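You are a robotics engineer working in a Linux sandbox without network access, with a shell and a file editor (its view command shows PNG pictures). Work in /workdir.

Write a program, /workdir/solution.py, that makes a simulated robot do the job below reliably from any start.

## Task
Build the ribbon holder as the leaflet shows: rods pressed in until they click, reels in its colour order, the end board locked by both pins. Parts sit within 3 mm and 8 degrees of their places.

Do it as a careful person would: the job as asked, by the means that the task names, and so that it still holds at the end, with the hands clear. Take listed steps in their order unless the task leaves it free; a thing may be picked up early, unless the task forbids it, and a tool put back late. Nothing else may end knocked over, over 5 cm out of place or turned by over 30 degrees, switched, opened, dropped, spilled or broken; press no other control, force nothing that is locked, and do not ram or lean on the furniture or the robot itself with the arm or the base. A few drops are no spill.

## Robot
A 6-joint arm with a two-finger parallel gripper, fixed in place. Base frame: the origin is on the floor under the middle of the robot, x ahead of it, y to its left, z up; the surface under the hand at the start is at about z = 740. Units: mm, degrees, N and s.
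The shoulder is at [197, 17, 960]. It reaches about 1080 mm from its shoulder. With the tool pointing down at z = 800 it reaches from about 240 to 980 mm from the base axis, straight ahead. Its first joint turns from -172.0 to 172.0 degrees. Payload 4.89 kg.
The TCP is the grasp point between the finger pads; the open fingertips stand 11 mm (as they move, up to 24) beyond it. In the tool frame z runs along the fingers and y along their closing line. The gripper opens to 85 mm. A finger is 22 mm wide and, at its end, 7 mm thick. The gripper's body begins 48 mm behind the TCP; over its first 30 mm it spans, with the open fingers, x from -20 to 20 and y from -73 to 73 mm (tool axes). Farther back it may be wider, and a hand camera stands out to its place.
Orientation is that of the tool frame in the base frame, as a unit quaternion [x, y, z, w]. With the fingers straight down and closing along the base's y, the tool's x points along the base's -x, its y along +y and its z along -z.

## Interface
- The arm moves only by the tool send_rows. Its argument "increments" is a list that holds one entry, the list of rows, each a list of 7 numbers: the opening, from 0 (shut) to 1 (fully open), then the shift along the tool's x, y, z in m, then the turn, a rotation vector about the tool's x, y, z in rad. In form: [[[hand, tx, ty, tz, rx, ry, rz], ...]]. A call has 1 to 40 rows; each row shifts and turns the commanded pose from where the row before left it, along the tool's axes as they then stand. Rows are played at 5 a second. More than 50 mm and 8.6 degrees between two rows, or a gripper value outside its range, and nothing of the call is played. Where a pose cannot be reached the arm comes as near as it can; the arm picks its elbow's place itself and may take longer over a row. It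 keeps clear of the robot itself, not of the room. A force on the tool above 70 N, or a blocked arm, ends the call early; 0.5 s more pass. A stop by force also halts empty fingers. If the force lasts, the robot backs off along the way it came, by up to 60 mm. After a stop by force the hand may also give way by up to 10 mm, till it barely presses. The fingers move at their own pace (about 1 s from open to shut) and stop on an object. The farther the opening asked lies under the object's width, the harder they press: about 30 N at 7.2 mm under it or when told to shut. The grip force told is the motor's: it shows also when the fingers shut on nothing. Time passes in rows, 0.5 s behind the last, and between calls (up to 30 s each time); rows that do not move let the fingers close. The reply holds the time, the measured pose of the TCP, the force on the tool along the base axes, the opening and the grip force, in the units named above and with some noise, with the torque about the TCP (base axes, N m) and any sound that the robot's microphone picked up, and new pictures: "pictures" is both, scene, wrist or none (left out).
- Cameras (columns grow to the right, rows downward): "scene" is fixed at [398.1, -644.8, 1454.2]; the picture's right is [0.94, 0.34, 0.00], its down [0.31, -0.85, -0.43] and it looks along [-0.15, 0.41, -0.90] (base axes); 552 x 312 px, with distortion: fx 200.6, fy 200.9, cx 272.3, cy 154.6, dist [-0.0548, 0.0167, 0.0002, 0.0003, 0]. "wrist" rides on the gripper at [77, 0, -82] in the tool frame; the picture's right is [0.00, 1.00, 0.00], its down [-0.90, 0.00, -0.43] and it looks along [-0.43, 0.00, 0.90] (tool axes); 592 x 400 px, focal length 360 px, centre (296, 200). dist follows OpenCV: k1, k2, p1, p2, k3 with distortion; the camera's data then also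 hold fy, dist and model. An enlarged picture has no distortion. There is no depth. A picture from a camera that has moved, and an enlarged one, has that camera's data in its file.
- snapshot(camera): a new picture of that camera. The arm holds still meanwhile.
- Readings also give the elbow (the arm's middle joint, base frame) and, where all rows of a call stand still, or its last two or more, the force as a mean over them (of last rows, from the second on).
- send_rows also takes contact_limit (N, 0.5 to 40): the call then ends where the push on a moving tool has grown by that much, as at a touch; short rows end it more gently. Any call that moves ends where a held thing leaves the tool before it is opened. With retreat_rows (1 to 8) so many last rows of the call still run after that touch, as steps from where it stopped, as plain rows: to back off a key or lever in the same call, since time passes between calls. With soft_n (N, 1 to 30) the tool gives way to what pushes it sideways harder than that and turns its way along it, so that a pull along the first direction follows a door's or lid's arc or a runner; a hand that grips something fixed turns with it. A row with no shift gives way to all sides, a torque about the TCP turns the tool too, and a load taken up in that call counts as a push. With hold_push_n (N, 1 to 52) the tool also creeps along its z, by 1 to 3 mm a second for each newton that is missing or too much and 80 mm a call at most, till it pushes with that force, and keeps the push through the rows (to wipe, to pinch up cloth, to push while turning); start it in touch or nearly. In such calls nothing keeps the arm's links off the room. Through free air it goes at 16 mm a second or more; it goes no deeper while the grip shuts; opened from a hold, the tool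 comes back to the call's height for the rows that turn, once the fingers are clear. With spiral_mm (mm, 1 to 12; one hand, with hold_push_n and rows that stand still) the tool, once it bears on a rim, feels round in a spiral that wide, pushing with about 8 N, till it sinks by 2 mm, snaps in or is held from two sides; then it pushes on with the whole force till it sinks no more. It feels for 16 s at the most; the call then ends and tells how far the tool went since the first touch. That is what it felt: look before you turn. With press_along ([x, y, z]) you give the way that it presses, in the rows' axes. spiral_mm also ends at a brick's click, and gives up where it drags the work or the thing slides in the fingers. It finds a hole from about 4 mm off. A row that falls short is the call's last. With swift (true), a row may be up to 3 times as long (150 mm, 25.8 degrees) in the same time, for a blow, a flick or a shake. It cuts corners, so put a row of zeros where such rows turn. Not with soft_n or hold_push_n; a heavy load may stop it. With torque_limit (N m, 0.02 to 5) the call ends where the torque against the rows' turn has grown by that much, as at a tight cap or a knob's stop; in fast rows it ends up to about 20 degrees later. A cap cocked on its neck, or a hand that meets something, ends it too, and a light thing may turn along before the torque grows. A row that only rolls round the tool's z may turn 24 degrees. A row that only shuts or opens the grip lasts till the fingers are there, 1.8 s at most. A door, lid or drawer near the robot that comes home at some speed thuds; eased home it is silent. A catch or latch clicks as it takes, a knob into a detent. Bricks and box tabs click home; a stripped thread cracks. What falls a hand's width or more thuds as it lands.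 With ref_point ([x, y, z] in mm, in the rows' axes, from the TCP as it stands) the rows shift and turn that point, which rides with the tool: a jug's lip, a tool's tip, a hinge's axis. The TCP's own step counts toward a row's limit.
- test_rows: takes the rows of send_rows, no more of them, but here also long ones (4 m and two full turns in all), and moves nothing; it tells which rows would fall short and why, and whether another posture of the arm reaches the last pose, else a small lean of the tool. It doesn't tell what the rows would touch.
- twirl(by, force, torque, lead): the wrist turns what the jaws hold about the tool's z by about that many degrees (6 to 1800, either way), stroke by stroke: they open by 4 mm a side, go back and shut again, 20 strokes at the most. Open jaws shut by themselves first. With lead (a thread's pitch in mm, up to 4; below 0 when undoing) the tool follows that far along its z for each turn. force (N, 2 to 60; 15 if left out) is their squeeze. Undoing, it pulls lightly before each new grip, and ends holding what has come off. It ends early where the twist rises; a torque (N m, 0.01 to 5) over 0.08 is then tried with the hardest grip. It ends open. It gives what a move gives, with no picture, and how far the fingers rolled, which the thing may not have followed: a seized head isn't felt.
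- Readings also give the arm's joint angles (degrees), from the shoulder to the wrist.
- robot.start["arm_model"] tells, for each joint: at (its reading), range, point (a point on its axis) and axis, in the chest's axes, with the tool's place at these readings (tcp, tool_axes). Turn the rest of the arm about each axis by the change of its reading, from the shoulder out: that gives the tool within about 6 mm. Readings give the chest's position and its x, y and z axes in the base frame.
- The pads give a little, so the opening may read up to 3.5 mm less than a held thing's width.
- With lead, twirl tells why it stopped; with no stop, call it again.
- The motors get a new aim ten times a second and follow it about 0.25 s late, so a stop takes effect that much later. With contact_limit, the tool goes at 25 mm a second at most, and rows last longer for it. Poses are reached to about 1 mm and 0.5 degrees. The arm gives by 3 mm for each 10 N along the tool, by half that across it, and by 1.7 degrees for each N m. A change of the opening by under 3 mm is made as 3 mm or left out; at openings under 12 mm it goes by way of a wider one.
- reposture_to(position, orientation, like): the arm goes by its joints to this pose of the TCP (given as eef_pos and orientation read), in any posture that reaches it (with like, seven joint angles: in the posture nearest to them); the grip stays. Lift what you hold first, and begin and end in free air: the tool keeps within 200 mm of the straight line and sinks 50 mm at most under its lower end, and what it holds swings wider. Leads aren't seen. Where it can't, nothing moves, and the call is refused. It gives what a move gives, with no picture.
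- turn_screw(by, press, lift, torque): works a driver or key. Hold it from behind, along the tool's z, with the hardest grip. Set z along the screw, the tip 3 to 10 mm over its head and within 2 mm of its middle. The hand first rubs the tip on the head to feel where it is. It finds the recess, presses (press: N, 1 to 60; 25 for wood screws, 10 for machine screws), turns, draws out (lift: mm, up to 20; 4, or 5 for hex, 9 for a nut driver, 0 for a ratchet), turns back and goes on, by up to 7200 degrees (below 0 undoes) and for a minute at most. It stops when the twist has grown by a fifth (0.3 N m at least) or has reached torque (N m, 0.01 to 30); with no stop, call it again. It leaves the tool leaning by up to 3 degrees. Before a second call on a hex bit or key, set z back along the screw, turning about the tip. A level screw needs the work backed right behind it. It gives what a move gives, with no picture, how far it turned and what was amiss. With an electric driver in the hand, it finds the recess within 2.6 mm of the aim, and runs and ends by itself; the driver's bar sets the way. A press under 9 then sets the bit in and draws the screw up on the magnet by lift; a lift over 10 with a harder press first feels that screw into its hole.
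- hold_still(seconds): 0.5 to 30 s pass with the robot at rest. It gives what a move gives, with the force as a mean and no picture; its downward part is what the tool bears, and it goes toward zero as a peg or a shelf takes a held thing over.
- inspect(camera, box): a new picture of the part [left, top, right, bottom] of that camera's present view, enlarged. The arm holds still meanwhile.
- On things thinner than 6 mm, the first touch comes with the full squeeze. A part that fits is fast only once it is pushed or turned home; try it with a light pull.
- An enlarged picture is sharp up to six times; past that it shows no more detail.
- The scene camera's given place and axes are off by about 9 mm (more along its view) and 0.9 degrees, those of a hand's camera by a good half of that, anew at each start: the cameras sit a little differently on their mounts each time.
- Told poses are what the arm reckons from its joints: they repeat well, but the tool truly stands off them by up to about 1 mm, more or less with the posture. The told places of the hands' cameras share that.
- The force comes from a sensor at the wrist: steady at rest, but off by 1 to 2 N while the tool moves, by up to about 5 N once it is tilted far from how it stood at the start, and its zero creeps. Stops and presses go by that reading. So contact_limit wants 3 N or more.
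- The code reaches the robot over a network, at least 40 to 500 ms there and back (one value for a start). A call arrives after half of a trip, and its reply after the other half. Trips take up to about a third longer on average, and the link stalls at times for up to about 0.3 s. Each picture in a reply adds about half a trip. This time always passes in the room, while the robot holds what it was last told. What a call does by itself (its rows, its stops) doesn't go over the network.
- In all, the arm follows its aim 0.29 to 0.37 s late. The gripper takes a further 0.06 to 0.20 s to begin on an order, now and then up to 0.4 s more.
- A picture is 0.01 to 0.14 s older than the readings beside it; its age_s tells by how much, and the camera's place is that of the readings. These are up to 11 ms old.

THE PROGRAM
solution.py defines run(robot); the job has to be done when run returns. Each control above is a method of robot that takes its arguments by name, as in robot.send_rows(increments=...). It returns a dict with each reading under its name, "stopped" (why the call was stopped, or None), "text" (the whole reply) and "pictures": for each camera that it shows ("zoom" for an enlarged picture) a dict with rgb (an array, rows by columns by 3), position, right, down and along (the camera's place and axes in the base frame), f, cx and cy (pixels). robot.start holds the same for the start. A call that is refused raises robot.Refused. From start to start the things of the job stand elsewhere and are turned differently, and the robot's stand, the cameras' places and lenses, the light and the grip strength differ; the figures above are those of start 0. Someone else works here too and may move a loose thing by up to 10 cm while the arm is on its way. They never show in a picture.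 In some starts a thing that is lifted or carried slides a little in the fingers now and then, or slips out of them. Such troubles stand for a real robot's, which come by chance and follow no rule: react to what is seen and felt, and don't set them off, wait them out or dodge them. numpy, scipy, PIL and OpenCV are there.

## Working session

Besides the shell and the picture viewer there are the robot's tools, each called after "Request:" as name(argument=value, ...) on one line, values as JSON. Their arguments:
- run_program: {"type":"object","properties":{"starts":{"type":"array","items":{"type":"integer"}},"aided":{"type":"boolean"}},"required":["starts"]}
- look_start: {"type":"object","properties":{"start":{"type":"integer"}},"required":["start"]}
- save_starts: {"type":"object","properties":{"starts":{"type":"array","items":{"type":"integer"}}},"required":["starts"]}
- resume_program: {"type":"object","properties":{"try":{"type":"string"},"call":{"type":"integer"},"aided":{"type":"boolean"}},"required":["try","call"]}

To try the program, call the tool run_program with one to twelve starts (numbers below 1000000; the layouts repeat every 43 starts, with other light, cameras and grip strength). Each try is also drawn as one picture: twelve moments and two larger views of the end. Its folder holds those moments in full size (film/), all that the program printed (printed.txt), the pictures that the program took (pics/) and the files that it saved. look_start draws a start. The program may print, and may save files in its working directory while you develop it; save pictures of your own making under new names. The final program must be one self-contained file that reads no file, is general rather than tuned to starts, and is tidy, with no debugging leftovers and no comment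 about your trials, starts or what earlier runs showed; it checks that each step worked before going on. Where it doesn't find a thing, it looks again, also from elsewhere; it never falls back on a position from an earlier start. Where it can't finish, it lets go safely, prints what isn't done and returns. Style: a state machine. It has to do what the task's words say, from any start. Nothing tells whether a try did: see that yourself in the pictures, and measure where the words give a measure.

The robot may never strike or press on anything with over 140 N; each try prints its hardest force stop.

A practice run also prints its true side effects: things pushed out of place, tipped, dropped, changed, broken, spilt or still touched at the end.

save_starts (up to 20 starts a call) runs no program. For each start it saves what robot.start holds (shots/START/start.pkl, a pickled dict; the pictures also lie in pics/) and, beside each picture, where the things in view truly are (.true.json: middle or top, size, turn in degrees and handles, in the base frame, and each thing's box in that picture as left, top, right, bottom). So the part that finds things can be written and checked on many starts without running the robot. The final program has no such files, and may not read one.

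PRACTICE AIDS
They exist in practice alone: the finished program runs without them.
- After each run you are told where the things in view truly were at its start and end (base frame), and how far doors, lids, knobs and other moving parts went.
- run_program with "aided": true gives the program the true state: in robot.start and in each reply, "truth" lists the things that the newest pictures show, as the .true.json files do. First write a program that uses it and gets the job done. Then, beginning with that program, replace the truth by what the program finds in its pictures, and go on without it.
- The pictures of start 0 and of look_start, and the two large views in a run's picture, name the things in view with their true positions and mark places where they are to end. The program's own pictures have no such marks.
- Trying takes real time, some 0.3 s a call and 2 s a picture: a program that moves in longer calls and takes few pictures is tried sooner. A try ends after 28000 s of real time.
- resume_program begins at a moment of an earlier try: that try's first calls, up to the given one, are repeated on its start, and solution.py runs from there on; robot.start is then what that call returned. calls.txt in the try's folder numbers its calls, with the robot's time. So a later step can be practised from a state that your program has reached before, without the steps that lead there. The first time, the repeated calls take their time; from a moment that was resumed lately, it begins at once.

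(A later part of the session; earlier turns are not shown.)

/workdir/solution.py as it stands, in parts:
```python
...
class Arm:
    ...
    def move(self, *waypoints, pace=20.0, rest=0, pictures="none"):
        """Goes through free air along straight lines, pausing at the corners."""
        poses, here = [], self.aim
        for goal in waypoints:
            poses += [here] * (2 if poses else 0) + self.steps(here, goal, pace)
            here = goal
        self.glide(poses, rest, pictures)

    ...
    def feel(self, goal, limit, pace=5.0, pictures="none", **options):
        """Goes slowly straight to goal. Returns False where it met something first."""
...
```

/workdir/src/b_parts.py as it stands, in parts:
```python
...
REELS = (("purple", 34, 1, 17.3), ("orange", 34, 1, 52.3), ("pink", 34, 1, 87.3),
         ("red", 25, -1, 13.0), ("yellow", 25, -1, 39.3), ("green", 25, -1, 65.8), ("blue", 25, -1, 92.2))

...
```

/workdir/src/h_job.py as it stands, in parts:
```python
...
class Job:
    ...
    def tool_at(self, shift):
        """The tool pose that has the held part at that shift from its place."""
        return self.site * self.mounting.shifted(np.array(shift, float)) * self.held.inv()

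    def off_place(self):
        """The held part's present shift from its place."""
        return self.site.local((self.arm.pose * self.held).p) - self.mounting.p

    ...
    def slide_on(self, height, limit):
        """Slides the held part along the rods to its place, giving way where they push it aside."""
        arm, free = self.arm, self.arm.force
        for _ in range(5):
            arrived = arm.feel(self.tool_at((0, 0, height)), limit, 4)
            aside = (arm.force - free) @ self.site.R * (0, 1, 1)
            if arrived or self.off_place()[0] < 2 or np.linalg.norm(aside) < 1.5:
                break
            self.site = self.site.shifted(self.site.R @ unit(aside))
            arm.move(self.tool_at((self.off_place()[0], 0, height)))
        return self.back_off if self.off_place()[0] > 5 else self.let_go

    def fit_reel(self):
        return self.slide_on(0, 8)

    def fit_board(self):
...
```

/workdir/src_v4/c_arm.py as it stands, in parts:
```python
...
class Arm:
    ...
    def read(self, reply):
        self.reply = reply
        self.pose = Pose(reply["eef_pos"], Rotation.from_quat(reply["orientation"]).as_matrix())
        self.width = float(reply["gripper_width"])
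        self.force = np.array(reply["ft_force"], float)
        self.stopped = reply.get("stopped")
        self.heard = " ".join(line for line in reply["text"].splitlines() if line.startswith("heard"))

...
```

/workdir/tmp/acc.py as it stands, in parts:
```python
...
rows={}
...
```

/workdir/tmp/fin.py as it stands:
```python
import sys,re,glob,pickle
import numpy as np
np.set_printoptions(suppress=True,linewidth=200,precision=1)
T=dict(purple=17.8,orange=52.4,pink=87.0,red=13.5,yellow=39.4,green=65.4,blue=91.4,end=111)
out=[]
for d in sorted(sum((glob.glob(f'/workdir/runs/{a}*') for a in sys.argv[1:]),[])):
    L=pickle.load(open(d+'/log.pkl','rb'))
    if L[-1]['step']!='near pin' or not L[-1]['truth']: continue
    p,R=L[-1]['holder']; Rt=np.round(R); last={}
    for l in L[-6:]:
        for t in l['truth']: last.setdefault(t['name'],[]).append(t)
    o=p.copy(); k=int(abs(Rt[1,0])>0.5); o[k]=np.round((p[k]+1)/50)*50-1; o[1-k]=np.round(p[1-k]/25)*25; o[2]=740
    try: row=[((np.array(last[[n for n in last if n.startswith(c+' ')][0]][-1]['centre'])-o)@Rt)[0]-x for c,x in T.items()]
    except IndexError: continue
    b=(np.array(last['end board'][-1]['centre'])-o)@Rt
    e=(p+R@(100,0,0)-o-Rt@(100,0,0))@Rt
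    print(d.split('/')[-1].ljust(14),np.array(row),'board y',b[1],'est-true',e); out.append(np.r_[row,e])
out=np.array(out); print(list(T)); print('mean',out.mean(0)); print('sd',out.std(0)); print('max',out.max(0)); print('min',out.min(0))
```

```bash
cd /workdir && python3 tmp/fin.py 029 032 033 | grep -v -e start137 -e start143; cat tmp/acc.py; python3 tmp/acc.py 032 033 | tail -30
```

```text
029_start114   [ 0.2 -1.4  0.   2.5  2.6  1.6  0.6 -1. ] board y 0.0 est-true [-0.8  0.1  0.6]
029_start115   [ 0.2 -0.4  0.   1.5  1.6  0.6  0.6  1. ] board y 1.0 est-true [ 0.1 -0.3 -0.2]
029_start116   [-0.8 -1.4 -1.   1.5  0.6 -0.4 -0.4  0. ] board y -1.0 est-true [ 0.6  0.1 -0.5]
029_start117   [-0.8 -1.4 -2.  -0.5 -1.4  2.6  1.6  1. ] board y 0.0 est-true [ 0.1 -0.2 -0.3]
029_start118   [-0.8 -1.4 -1.   1.5  1.6  0.6  0.6  0. ] board y 1.0 est-true [ 0.1 -0.3 -0.2]
029_start119   [-0.8 -1.4 -2.   0.5  1.6  0.6 -0.4  0. ] board y 1.0 est-true [-0.  -0.2  0.2]
029_start120   [-0.8 -2.4 -1.  -0.5 -1.4 -2.4 -1.4 -2. ] board y -1.0 est-true [ 0.8 -0.6 -0.5]
029_start121   [-0.8 -0.4 -1.  -0.5 -1.4  0.6 -0.4  0. ] board y -1.0 est-true [ 0.1 -0.2  0.3]
029_start122   [ 0.2 -0.4 -1.   2.5  1.6  1.6  1.6  1. ] board y -1.0 est-true [ 0.3 -0.  -0.7]
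029_start123   [-0.8 -1.4  0.   0.5 -0.4 -1.4 -0.4 -1. ] board y 0.0 est-true [ 0.2 -0.2 -0.6]
029_start124   [-0.8 -1.4 -1.  -0.5 -1.4 -1.4 -0.4 -2. ] board y 0.0 est-true [-1.1  0.5  0.4]
029_start125   [-0.8 -2.4 -2.   2.5  1.6  0.6 -0.4 -2. ] board y -1.0 est-true [-0.9  1.3  0. ]
032_start130   [-0.8 -1.4 -2.  -0.5 -0.4  1.6  0.6  0. ] board y 0.0 est-true [ 0.5  1.6 -0.8]
032_start131   [-0.8 -1.4  0.  -0.5  0.6  0.6  0.6  1. ] board y -1.0 est-true [-0.  -0.  -0.3]
032_start132   [-0.8 -1.4  0.  -0.5 -0.4  0.6  0.6  1. ] board y 0.0 est-true [-0.6  0.1 -0.4]
032_start133   [-0.8 -1.4  2.  -0.5 -0.4  1.6  0.6  1. ] board y 1.0 est-true [ 0.2 -0.2 -0.2]
032_start134   [-0.8 -1.4  1.  -0.5 -1.4  0.6  1.6  0. ] board y 0.0 est-true [-0.1 -0.6 -0.8]
032_start135   [-0.8 -1.4 -2.  -0.5 -1.4  0.6 -0.4  0. ] board y -1.0 est-true [ 0.2  0.1 -0.1]
032_start136   [ 0.2 -0.4  0.  -0.5 -0.4  0.6 -0.4  0. ] board y 0.0 est-true [-0.  -1.   0.4]
032_start138   [ 0.2 -0.4 -1.  -0.5 -1.4 -0.4  1.6  0. ] board y 1.0 est-true [ 0.7  0.  -0.8]
032_start139   [-0.8 -1.4  0.  -0.5 -0.4  1.6  1.6  0. ] board y -1.0 est-true [ 0.4  1.2 -1.3]
032_start140   [ 0.2  0.6  1.  -0.5 -0.4  0.6  0.6  0. ] board y 0.0 est-true [-0.1 -0.2 -0.4]
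032_start141   [ 0.2 -0.4  1.   0.5  0.6  1.6  1.6  0. ] board y 0.0 est-true [ 0.   0.1 -0.4]
033_start142   [-0.8 -1.4  0.  -0.5 -0.4  0.6  0.6  0. ] board y -1.0 est-true [-0.2 -0.  -0.1]
033_start144   [ 1.2  0.6  0.  -0.5 -0.4  1.6  1.6  0. ] board y 1.0 est-true [0.1 0.3 0.2]
033_start145   [-0.8 -2.4 -2.  -0.5 -0.4  1.6  0.6  1. ] board y 1.0 est-true [ 0.9 -0.4  0.1]
033_start146   [-0.8 -1.4  0.   0.5 -0.4 -1.4  0.6 -1. ] board y 0.0 est-true [-0.5  0.2 -0.2]
033_start147   [-0.8 -0.4  2.  -0.5 -1.4 -0.4  1.6  1. ] board y -1.0 est-true [ 0.4  0.4 -0.6]
033_start148   [-0.8 -1.4  1.  -0.5  0.6  1.6  2.6  1. ] board y 0.0 est-true [ 0.5  1.1 -1.2]
033_start149   [-0.8 -1.4  1.  -0.5 -0.4  0.6  0.6  0. ] board y -1.0 est-true [-0.4 -0.  -0.2]
['purple', 'orange', 'pink', 'red', 'yellow', 'green', 'blue', 'end']
mean [ 0.4  0.7  2.4  0.9  1.4  2.8  3.5  3.4 -3.1  0.1 -0.3]
sd [ 6.6  8.9 11.9  6.4  7.9 10.4 12.8 14.2 13.7  2.6  0.4]
max [36.2 49.6 65.  34.5 44.6 58.6 70.6 76.   0.9 10.8  0.6]
min [ -8.8  -2.4  -2.  -10.5  -1.4  -2.4  -1.4  -2.  -74.1  -9.4  -1.3]
import sys,re,glob
import numpy as np
np.set_printoptions(suppress=True,linewidth=200,precision=1)
def nums(s): return [float(x) for x in re.findall(r'-?\d+\.?\d*(?:e-?\d+)?',s)]
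rows={}
for d in sorted(sum((glob.glob(f'/workdir/runs/{a}*') for a in sys.argv[1:]),[])):
    L=open(d+'/trace.txt').read().splitlines(); state=''; cur={}
    for l in L:
        if l.startswith('['): state=l; continue
        m=re.search(r'\] (\w+) (\w+) reel',state)
        if not m: continue
        st,c=m.groups()
        if st=='carry' and 'measure' in l and 'true-est' in l:
            n=nums(l.split('true-est')[1]); cur=dict(te=n[0],tilt=n[3]); cur['site']=nums(l.split('holder')[1])[0]; cur['turn']=nums(l.split('turn')[1])[1]
        if st=='fit_reel' and 'rows' in l and 'lim 8' in l:
            cur['off']=nums(l.split('off')[1])[0]; cur['tcp']=nums(l.split('tcp')[1])[0]; cur['F']=nums(l.split(' F ')[1])[0]
        if st=='check' and 'proud' in l and 'true-est' in l and 'None' not in l and 'off' in cur and 'te' in cur:
            rows.setdefault(c,[]).append((d.split('/')[-1],cur['te'],cur['site'],cur['off'],cur['F'],cur['turn'],cur['tilt']-90,nums(l.split('proud')[1])[0],nums(l.split('true-est')[1])[0])); cur={}
print('      te site off F turn tilt proud true')
for c,r in rows.items():
    a=np.array([x[1:] for x in r]); print(c,len(a),'mean',a.mean(0),'sd',a.std(0),'max',a[:,-1].max(), 'min',a[:,-1].min(), 'jump',np.round(np.mean(a[:,7]-a[:,0]-a[:,1]-a[:,2]),1),np.round(np.std(a[:,7]-a[:,0]-a[:,1]-a[:,2]),1),'seen-true',np.round([np.mean(a[:,6]-a[:,7]),np.std(a[:,6]-a[:,7])],1))
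for x in rows['red']: print(x[0],np.array(x[1:]))
      te site off F turn tilt proud true
purple 20 mean [ 0.1 -0.5  0.2  1.6  0.4  0.6 -0.2  0.2] sd [0.4 0.3 0.5 1.2 0.5 1.  0.6 0.6] max 1.3 min -0.7 jump 0.4 0.5 seen-true [-0.4  0.4]
orange 20 mean [ 0.1 -0.5 -0.4  0.2  0.2  0.6 -0.9 -0.7] sd [0.5 0.3 0.7 1.  0.7 1.2 1.1 1.3] max 2.3 min -3.2 jump 0.1 0.7 seen-true [-0.2  0.4]
pink 20 mean [ 0.1 -0.5  0.   0.2  0.4  0.2 -0.5 -0.3] sd [0.5 0.3 0.7 1.  0.4 0.4 1.3 1.4] max 1.7 min -3.2 jump 0.1 0.6 seen-true [-0.2  0.4]
red 20 mean [ 0.1 -0.6  0.4  2.1  0.3  0.7  0.3  0.4] sd [0.3 0.3 0.5 1.8 0.6 1.  1.1 1.2] max 3.0 min -1.3 jump 0.4 0.8 seen-true [-0.1  0.4]
yellow 20 mean [-0.  -0.6 -0.   1.1  0.5  0.4 -0.4 -0.6] sd [0.7 0.3 0.3 1.7 0.7 1.1 0.6 0.9] max 1.1 min -2.2 jump 0.1 0.6 seen-true [0.2 0.5]
green 20 mean [ 0.  -0.6  0.6  0.2  0.5  0.3  0.6  0.7] sd [0.5 0.3 0.6 1.  0.8 1.  1.  1.2] max 2.8 min -1.7 jump 0.7 0.7 seen-true [-0.1  0.4]
blue 20 mean [-0.  -0.6  0.2  0.3  0.8  0.1  0.   0.1] sd [0.6 0.3 0.4 0.9 0.4 0.4 0.6 0.7] max 1.2 min -1.6 jump 0.6 0.5 seen-true [-0.   0.5]
032_start130 [-0.5 -0.8 -0.4  1.9  0.4  0.  -0.8 -0.7]
032_start131 [ 0.2 -1.   0.7  5.7  0.5  1.  -0.5 -0.3]
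032_start132 [ 0.3 -0.5  0.7  2.6  0.1  1.  -0.4  0.4]
032_start133 [-0.3 -0.5  0.   4.5  1.   0.  -0.4 -0.3]
032_start134 [ 0.2 -0.7  0.6 -0.5  0.7  0.   0.1 -0.1]
032_start135 [-0.4 -0.7  0.7  2.   0.1  0.  -0.6 -0.4]
032_start136 [-0.  -0.1  0.2  3.5  0.7  0.  -0.4  0.1]
032_start137 [ 1.  -0.3  1.1  0.9 -0.8  2.   2.   2.6]
032_start138 [ 0.3 -0.7  0.8  2.4 -0.8  3.   0.8  0.4]
032_start139 [-0.2 -1.   1.2  1.1  0.5  0.   0.2 -0.3]
032_start140 [ 0.2 -0.8  0.1  5.8  1.1  0.  -0.4 -0.1]
032_start141 [ 0.5 -0.8  0.8  1.6  0.6  1.   1.6  1.6]
033_start142 [ 0.  -0.2 -0.1  2.3  0.3  1.   2.4  3. ]
033_start143 [-0.2 -0.6 -0.2  2.7  0.6  0.  -0.4 -0.4]
033_start144 [ 0.5 -0.7  1.2 -0.7  0.8  1.   2.2  1.9]
033_start145 [ 0.1 -0.6 -0.1  1.7  0.4  0.  -0.3 -0.7]
033_start146 [ 0.4  0.1  0.8 -0.2 -1.3  3.   2.   2.4]
033_start147 [-0.  -0.8  0.   2.1  0.5  0.  -0.6 -0.9]
033_start148 [-0.1 -0.9 -0.1  0.3  0.7  0.  -0.8 -1.3]
033_start149 [-0.1 -0.1  0.2  2.7  0.6  0.  -0.   0.4]
```

```bash
cd /workdir && cat src/f_room.py; grep -n -A3 "check .* reel" runs/033_start148/trace.txt | grep -e proud -e check | cut -c1-150
```

```text
# ---------------------------------------------------------------- what is where

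# The rest's frame: x points to the slot in which the board stands; the rods lie in grooves, their pegs the other way.
REST_SOLIDS = [Box((-100, -88, 0), (100, 88, 15)), Box((0, -70, 0), (13, 16, 31)), Box((-69, -70, 0), (-56, 16, 31)),
               Box((56, -68, 0), (88, -42, 28)), Box((56, 42, 0), (88, 68, 28))]
REST_SLOT = Pose((72, 0, 0))
REST_GROOVES = [Pose((-26.5, y, 31), rot_z(-1.5)) for y in (-2, -54)]
CRADLE_SOLIDS = [Box((-120, -80, 0), (120, 80, 14))]

# kind: how high over the table its lowest point may be: on the table, in its seat, on a plate
LEVELS = {"rod": (0, 25, 14.5), "reel": (0, 9, 14.5), "board": (0, 15, 14), "pin": (0, 5, 14.5)}
# kind: the share of its outline that a picture has to bear out
PROOF = {"rod": 0.66, "reel": 0.45, "board": 0.45, "pin": 0.45}


def alike(shape, a, b):
    """Whether two poses of a part are much the same."""
    axes = np.abs(np.diag(a.R.T @ b.R)) if shape is not PIN else np.diag(a.R.T @ b.R)
    return np.linalg.norm(a.p - b.p) < 5 and axes[0] > 0.985 and (shape is not BOARD or a.R[:, 2] @ b.R[:, 2] > 0.985)


class Thing:
    """A part that has been seen, with the shots that show it where it now is."""

    def __init__(self, shape, pose, shots=(), trust=0.0):
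        self.shape, self.pose, self.shots, self.trust = shape, pose, list(shots), trust

    @property
    def body(self):
        return self.shape.at(self.pose)


class Room:
    """The holder, the leaflet, the rest, the cradle and the parts, as last seen."""

    def __init__(self, holder):
        self.holder, self.leaflet, self.rest, self.cradle = holder, None, None, None
        self.loose, self.mounted = [], []
        self.cells = self.bare = None

    def bodies(self, without=None):
        bodies = [HOLDER.at(self.holder)] + [thing.body for thing in self.loose + self.mounted if thing is not without]
        bodies += [LEAFLET.at(self.leaflet)] if self.leaflet else []
        bodies += [Body(CRADLE_SOLIDS, self.cradle)] if self.cradle else []
        return bodies + ([Body(REST_SOLIDS, self.rest)] if self.rest else [])

    def note_table(self, shots):
        """Notes which cells of a plan of the table some shot shows to be bare wood."""
        self.cells = self.holder.at(grid(np.arange(-400, 600, 10), np.arange(-300, 400, 10), [0]))
        self.bare = np.zeros(len(self.cells), bool)
        for shot in shots:
            pixels = shot.project(self.cells)
            self.bare |= (shot.sample(shot.colour("wood"), pixels) > 0.5) & shot.shows(pixels)

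    def free_spots(self, point):
        """Places on the table with room round them, apart from each other; those near the point come first."""
        free = self.bare & (distance_to(self.bodies(), self.cells + 8 * UP) > 5)
        space = 10 * distance_transform_edt(np.pad(free.reshape(100, -1), 1))[1:-1, 1:-1].ravel()
        spots = [point * (1, 1, 0) + TABLE_Z * UP]
        for k in np.argsort(np.linalg.norm(self.cells - point, axis=1) / 10 - np.minimum(space, 120)):
            if space[k] > 60 and np.linalg.norm(spots - self.cells[k], axis=1).min() > 70:
                spots.append(self.cells[k])
        return spots[1:]

    def note_cradle(self):
        """The cradle is known from the reels that lie in it."""
        poses = [thing.pose for thing in self.loose if thing.shape.kind == "reel"]
        if len(poses) > 3:
            along = sum(pose.R[:, 0] * np.sign(pose.R[:, 0] @ self.holder.R[:, 0]) for pose in poses)
            self.cradle = Pose((*np.mean([pose.p[:2] for pose in poses], 0), TABLE_Z), rot_z(heading(along)))

    def note_rest(self, board, shots):
        """The rest is known from the board in its slot; adds the rods that the shots show in its grooves."""
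        if board.R[2, 2] < 0.95 or BOARD.bottom(board) < TABLE_Z + 8:
            return
        R = rot_z(heading(board.R[:, 0]) + (0 if board.R[:, 0] @ self.holder.R[:, 0] > 0 else 180))
        self.rest = Pose((*board.p[:2], TABLE_Z), R) * REST_SLOT.inv()
        for groove in REST_GROOVES:
            others = self.bodies()
            pose = settle(shots, ROD, self.rest * groove, others, (8, 6, 4, 3, 2), 1.0)
            showing = [shot for shot in shots if np.prod(borne_out(shot, ROD, pose, others)) > 0.55]
            if showing:
                self.loose.append(Thing(ROD, pose, showing, trust=2.0))

    def sightings(self, shot, shots, shape, fallen):
        """Where one of the shots may show a part of that shape that is not yet accounted for, as (support, pose)."""
        known = [(thing.shape, thing.pose) for thing in self.loose + self.mounted
                 if thing.shape.colour == shape.colour or shape is ROD]
        printed = silhouettes(shot, [(LEAFLET, self.leaflet)] if self.leaflet else [], 2)
        hidden = silhouettes(shot, known, 3) | printed
        if shape is ROD:
            return find_rods(shot, shots, hidden)
        if shape is not BOARD:
            return find_round(shot, shape, self.bodies(), hidden, fallen)
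        found = find_board(shot, self.bodies(), hidden | silhouettes(shot, [(HOLDER, self.holder)], 3))
        return found + (find_fallen_board(shot, self.bodies(), hidden) if fallen else [])

    def has_room(self, shape, pose):
        """Whether a part can lie there. The slats of the reels' cradle look like rods, so it is ruled out for them."""
        if shape is ROD and self.cradle and Body(CRADLE_SOLIDS, self.cradle).distance(pose.p) < 30:
            return False
        taken = [HOLDER.at(self.holder)] + [thing.body for thing in self.loose + self.mounted]
        core = pose.at(np.outer(np.linspace(-0.8, 0.8, 11), (shape.corners[:, 0].max(), 0, 0)))
        in_rest = self.rest and np.mean(Body(REST_SOLIDS, self.rest).distance(core) < 3) > 0.45 and shape is ROD
        return -5 < shape.bottom(pose) - TABLE_Z < 90 and distance_to(taken, core).min() > 0 and not in_rest

    def discover(self, shape, shots, fallen=False):
        """Adds the part of that shape that the shots bear out best, if there is one, to the loose ones."""
        others, best, best_score = self.bodies(), None, 0.05 if shape is ROD else 0.15
        candidates = [found for shot in shots for found in self.sightings(shot, shots, shape, fallen)]
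        tried = []
        for share, start in sorted(candidates, key=lambda found: -found[0]):
            if share < 0.45 - 0.1 * fallen or len(tried) > 16 or any(alike(shape, start, other) for other in tried):
                continue
            showing = [shot for shot in shots if borne_out(shot, shape, start, others)[1] > 0] or shots
            free = fit_freely(showing, shape, start, others, (10, 8, 6, 4, 3, 2)) if fallen else start
            poses = [settle(showing, shape, free, others, (8, 6, 4, 3, 2))] + [free] * askew(shape, free)
            tried += [start, free]
            for pose in poses:
                verdicts = [borne_out(shot, shape, pose, others) for shot in showing]
                score = sum((share - PROOF[shape.kind] - 0.04 * (pose is free)) * weight for share, weight in verdicts)
                score -= 0.1 * len(verdicts) * (shape is PIN and pose.R[2, 0] < 0.7 and not fallen)
                if score > best_score and self.has_room(shape, pose):
                    best_score = score
                    best = Thing(shape, pose, [shot for shot, (share, _) in zip(showing, verdicts) if share > 0.45])
        if best is not None:
            self.loose.insert(0 if fallen else len(self.loose), best)
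        return best

    def grounded(self, shape, pose, shot):
        """The pose moved along the shot's line of sight to the height of what the part rests on, if one is near."""
        levels = np.array(LEVELS[shape.kind], float)
        if shape is PIN and self.rest:
            on_rest = REST_SOLIDS[0].distance(self.rest.local(pose.p) * (1, 1, 0)) <= 0
            levels = np.delete(levels, 0 if on_rest else 1)
        rises = TABLE_Z + levels - shape.bottom(levelled(shape, pose))
        rise = rises[np.abs(rises).argmin()]
        return Pose(shot.on_level(shot.project(pose.p), pose.p[2] + rise), pose.R) if abs(rise) < 5.5 else pose

    def confirm(self, thing, shot):
        """Refines a part's pose with a new shot. Returns False where the shot shows that it is not there."""
        shape, others = thing.shape, self.bodies(thing)
        if borne_out(shot, shape, thing.pose, others)[1] == 0:
            return True
        shots = sorted(thing.shots, key=lambda old: np.linalg.norm(old.camera.p - thing.pose.p))[:3] + [shot]
        if askew(shape, thing.pose):
            joint = pose = fit_freely(shots, shape, thing.pose, others, (10, 6, 4, 3, 2))
        else:
            joint = settle(shots, shape, thing.pose, others, (10, 6, 4, 3, 2))
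            pose = self.grounded(shape, joint, shot)
            plain = borne_out(shot, shape, pose, others)[1] == 1
            pose = settle([shot] if plain else shots[-2:], shape, pose, others, (5, 3, 2), 0.2)
        if shape is ROD:
            pose = align_rod(shots, pose, thing.trust)
        share = max(borne_out(shot, shape, fit, others)[0] for fit in (joint, pose))
        if share < PROOF[shape.kind] - 0.06 * thing.trust * (shape is ROD):
            return False
        thing.pose, thing.shots = pose, [old for old in shots if borne_out(old, shape, pose, others)[0] > 0.4]
        return True

    def way_out(self, thing):
        """How a part has to be drawn along the rods before it can be lifted: it may be caught on one, or in its hole."""
        rods = [rod.pose.at(grid(np.arange(-60, 69, 4), [0], [0])) for rod in self.mounted if rod.shape is ROD]
        axes = np.concatenate(rods + [self.holder.at(grid([-6], (-ROD_Y, ROD_Y), [ROD_Z]))])
        passing = axes - np.arange(0, 41, 8)[:, None, None] * UP
        shifts = np.outer(np.arange(0, 150, 4), self.holder.R[:, 0])
        return next((shift for shift in shifts if thing.body.distance(passing - shift).min() > 7), shifts[0])

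    def stands_proud(self, step, shot):
        """How far the shot shows a part short of its place along its way in, or None where it is not on that way."""
        shape, others, out = step.shape, self.bodies(), -self.holder.R @ step.inward
        place = (self.holder * step.place).shifted(-1.0 * UP * (shape.kind == "reel"))
        length = ROD_END - step.place.p[0] + 8 if shape.kind == "reel" else 14
        shifts = np.arange(-3, length, 0.5)
        scores = edge_contrast(shot, shape, place, np.outer(shifts, out), others) - 0.001 * np.abs(shifts)
        start = place.shifted(shifts[scores.argmax()] * out)
        guess = Guess(start, 0.5 + 1.5 * np.abs(step.inward), (0.5, 0.5, 0.5), self.holder.R)
        pose = fit_edges([shot], shape, guess, (4, 3, 2), others)
        return float((pose.p - place.p) @ out) if np.prod(borne_out(shot, shape, pose, others)) > 0.45 else None


def clearance(bodies, points):
    """The least distance from the points to the bodies and the table."""
    return min(distance_to(bodies, points).min(), points[..., 2].min() - TABLE_Z)
75:[154s c87] check purple reel
76-     proud -0.1 true-est [-0.5 -0.1  0.1] tilt 90
92:[190s c106] check orange reel
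93-     proud -1.1 true-est [-1.5 -0.6  0.2] tilt 90
109:[220s c125] check pink reel
110-     proud 0.5 true-est [ 0.5 -1.1  0.3] tilt 90
126:[255s c144] check red reel
127-     proud -0.8 true-est [-1.3 -0.  -0.2] tilt 90
143:[288s c163] check yellow reel
144-     proud -0.1 true-est [-0.6 -0.4 -0.1] tilt 90
160:[321s c182] check green reel
161-     proud 1.2 true-est [ 0.9 -0.8 -0. ] tilt 90
177:[352s c201] check blue reel
178-     proud 0.5 true-est [ 0.5 -1.2  0.1] tilt 90
```

```bash
cd /workdir && cat > tmp/acc2.py <<'E'
exec(open('/workdir/tmp/acc.py').read().split("print('      te")[0])
A=[]
for c,r in rows.items():
    for x in r: A.append((c,x[0],*x[1:]))
a=np.array([x[2:] for x in A]); te,site,off,F,turn,tilt,proud,true=a.T
jump=proud-site-off
free=np.array([x[0] not in ('purple','red') for x in A])&(np.abs(F)<2.5)
print(free.sum(),'free: off sd',off[free].std(),'jump(seen) mean,sd',jump[free].mean(),jump[free].std(),'corr',np.corrcoef(off[free],jump[free])[0,1], 'slope',np.polyfit(off[free],jump[free],1))
j2=true-te-site-off
print('jump(true)',j2[free].mean(),j2[free].std(),np.corrcoef(off[free],j2[free])[0,1],np.polyfit(off[free],j2[free],1))
X=np.c_[off,F,turn,tilt,te,site,np.ones(len(a))][free]; w=np.linalg.lstsq(X,true[free],rcond=None)[0]
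print('true ~ off F turn tilt te site 1',np.round(w,2),'resid',np.std(true[free]-X@w),'total',true[free].std())
for x in A:
    if abs(x[-1])>1.9: print(x[0],x[1],np.array(x[2:]))
E
python3 tmp/acc2.py 029 031 032 033 2>&1 | head -5; python3 tmp/acc2.py 032 033; sed -n '/carry pink/,/next_step/p' runs/032_start135/trace.txt | cut -c1-200
```

```text
176 free: off sd 2.1642962819765885 jump(seen) mean,sd 0.5545454545454546 1.2635096404738067 corr 0.13048044096949052 slope [0.1 0.5]
jump(true) 0.55 1.196158624324322 0.1431734564335585 [0.1 0.5]
true ~ off F turn tilt te site 1 [ 1.1 -0.1  0.1  0.1  1.   0.3  0.1] resid 1.1579713432198706 total 2.7332111011690476
purple 029_start114 [ 1.6 -0.6  1.7  0.4  0.2  1.   3.   3.8]
purple 031_start126 [ 1.1 -0.3 10.2 -0.1  0.3  1.  11.  10.9]
96 free: off sd 0.6624795266752693 jump(seen) mean,sd 0.25833333333333336 0.6241104781117593 corr 0.6616119412450515 slope [0.6 0.2]
jump(true) 0.2916666666666667 0.69412214743196 0.6452439217765956 [0.7 0.2]
true ~ off F turn tilt te site 1 [ 1.7  0.   0.3  0.2  0.7  0.9 -0.1] resid 0.4820361902684558 total 1.2488049843305755
orange 033_start144 [ 0.7 -1.1  0.9 -0.5 -2.5  4.   1.6  2.3]
orange 033_start145 [-0.  -1.1 -1.1  1.   0.3  0.  -2.6 -3.2]
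pink 032_start130 [-0.1 -0.4 -0.9  1.9  0.4  0.  -2.1 -2.6]
pink 032_start135 [-0.9 -0.3 -1.3 -0.8  0.5  0.  -2.6 -2.4]
pink 032_start138 [-0.  -0.9 -0.5 -0.9  1.   0.  -2.3 -2.1]
pink 033_start145 [ 0.1 -1.1 -1.4  1.   0.4  0.  -3.4 -3.2]
red 032_start137 [ 1.  -0.3  1.1  0.9 -0.8  2.   2.   2.6]
red 033_start142 [ 0.  -0.2 -0.1  2.3  0.3  1.   2.4  3. ]
red 033_start146 [ 0.4  0.1  0.8 -0.2 -1.3  3.   2.   2.4]
yellow 033_start147 [-0.3 -1.  -0.7  1.2  0.6  0.  -1.3 -2.2]
green 032_start137 [ 1.1 -0.6  1.1  1.4  0.7  0.   1.1  2.1]
green 032_start141 [ 0.9 -0.7  0.8  1.5  0.9  0.   1.9  2.8]
green 033_start142 [-0.1 -0.2  1.2  0.5  0.7  0.   2.2  2.2]
[181s c110] carry pink reel
     measure 0.63 shift [0.2 0.6 0.3] turn [-0.2  0.5 -0.2] holder [-0.3 -0.7  0. ] w 53.7 true-est [-0.9  1.1 -0. ] tilt 90
[190s c115] fit_reel pink reel
     rows 16 lim 8 tcp [91.1 39.9 61.1] off [-1.3  0.6  0.3] F [-0.8  1.8 -0.8] w 53.7  []
[194s c116] let_go pink reel
[198s c119] check pink reel
     proud -2.6 true-est [-2.4  0.1 -1. ] tilt 90
[200s c121] next_step pink reel
```

```bash
cd /workdir && rm -rf src_v5 && cp -r src src_v5 && python3 - <<'E'
p='src/h_job.py'; s=open(p).read()
old="""            arm.move(self.tool_at((self.off_place()[0], 0, height)))
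        return self.back_off if self.off_place()[0] > 5 else self.let_go
"""
new="""            arm.move(self.tool_at((self.off_place()[0], 0, height)))
        if arrived and 0.3 < abs(self.off_place()[0]) < 3:
            arm.aim, arm.agreed = arm.pose, 1
            arm.feel(self.tool_at(self.off_place() * (0, 1, 1)), limit, 4)
        return self.back_off if self.off_place()[0] > 5 else self.let_go
"""
assert old in s
s=s.replace(old,new)
old='''"""Slides the held part along the rods to its place, giving way where they push it aside."""'''
new='''"""Slides the held part along the rods, giving way where they push it aside, and trims it to its place."""'''
assert old in s
s=s.replace(old,new); open(p,'w').write(s)
p='src/b_parts.py'; s=open(p).read()
s=s.replace('("green", 25, -1, 65.8), ("blue", 25, -1, 92.2)','("green", 25, -1, 65.6), ("blue", 25, -1, 91.9)'); open(p,'w').write(s)
E
./build.sh tmp/tail.py; grep -n "65.6" solution.py
```

```text
186:         ("red", 25, -1, 13.0), ("yellow", 25, -1, 39.3), ("green", 25, -1, 65.6), ("blue", 25, -1, 91.9))
```

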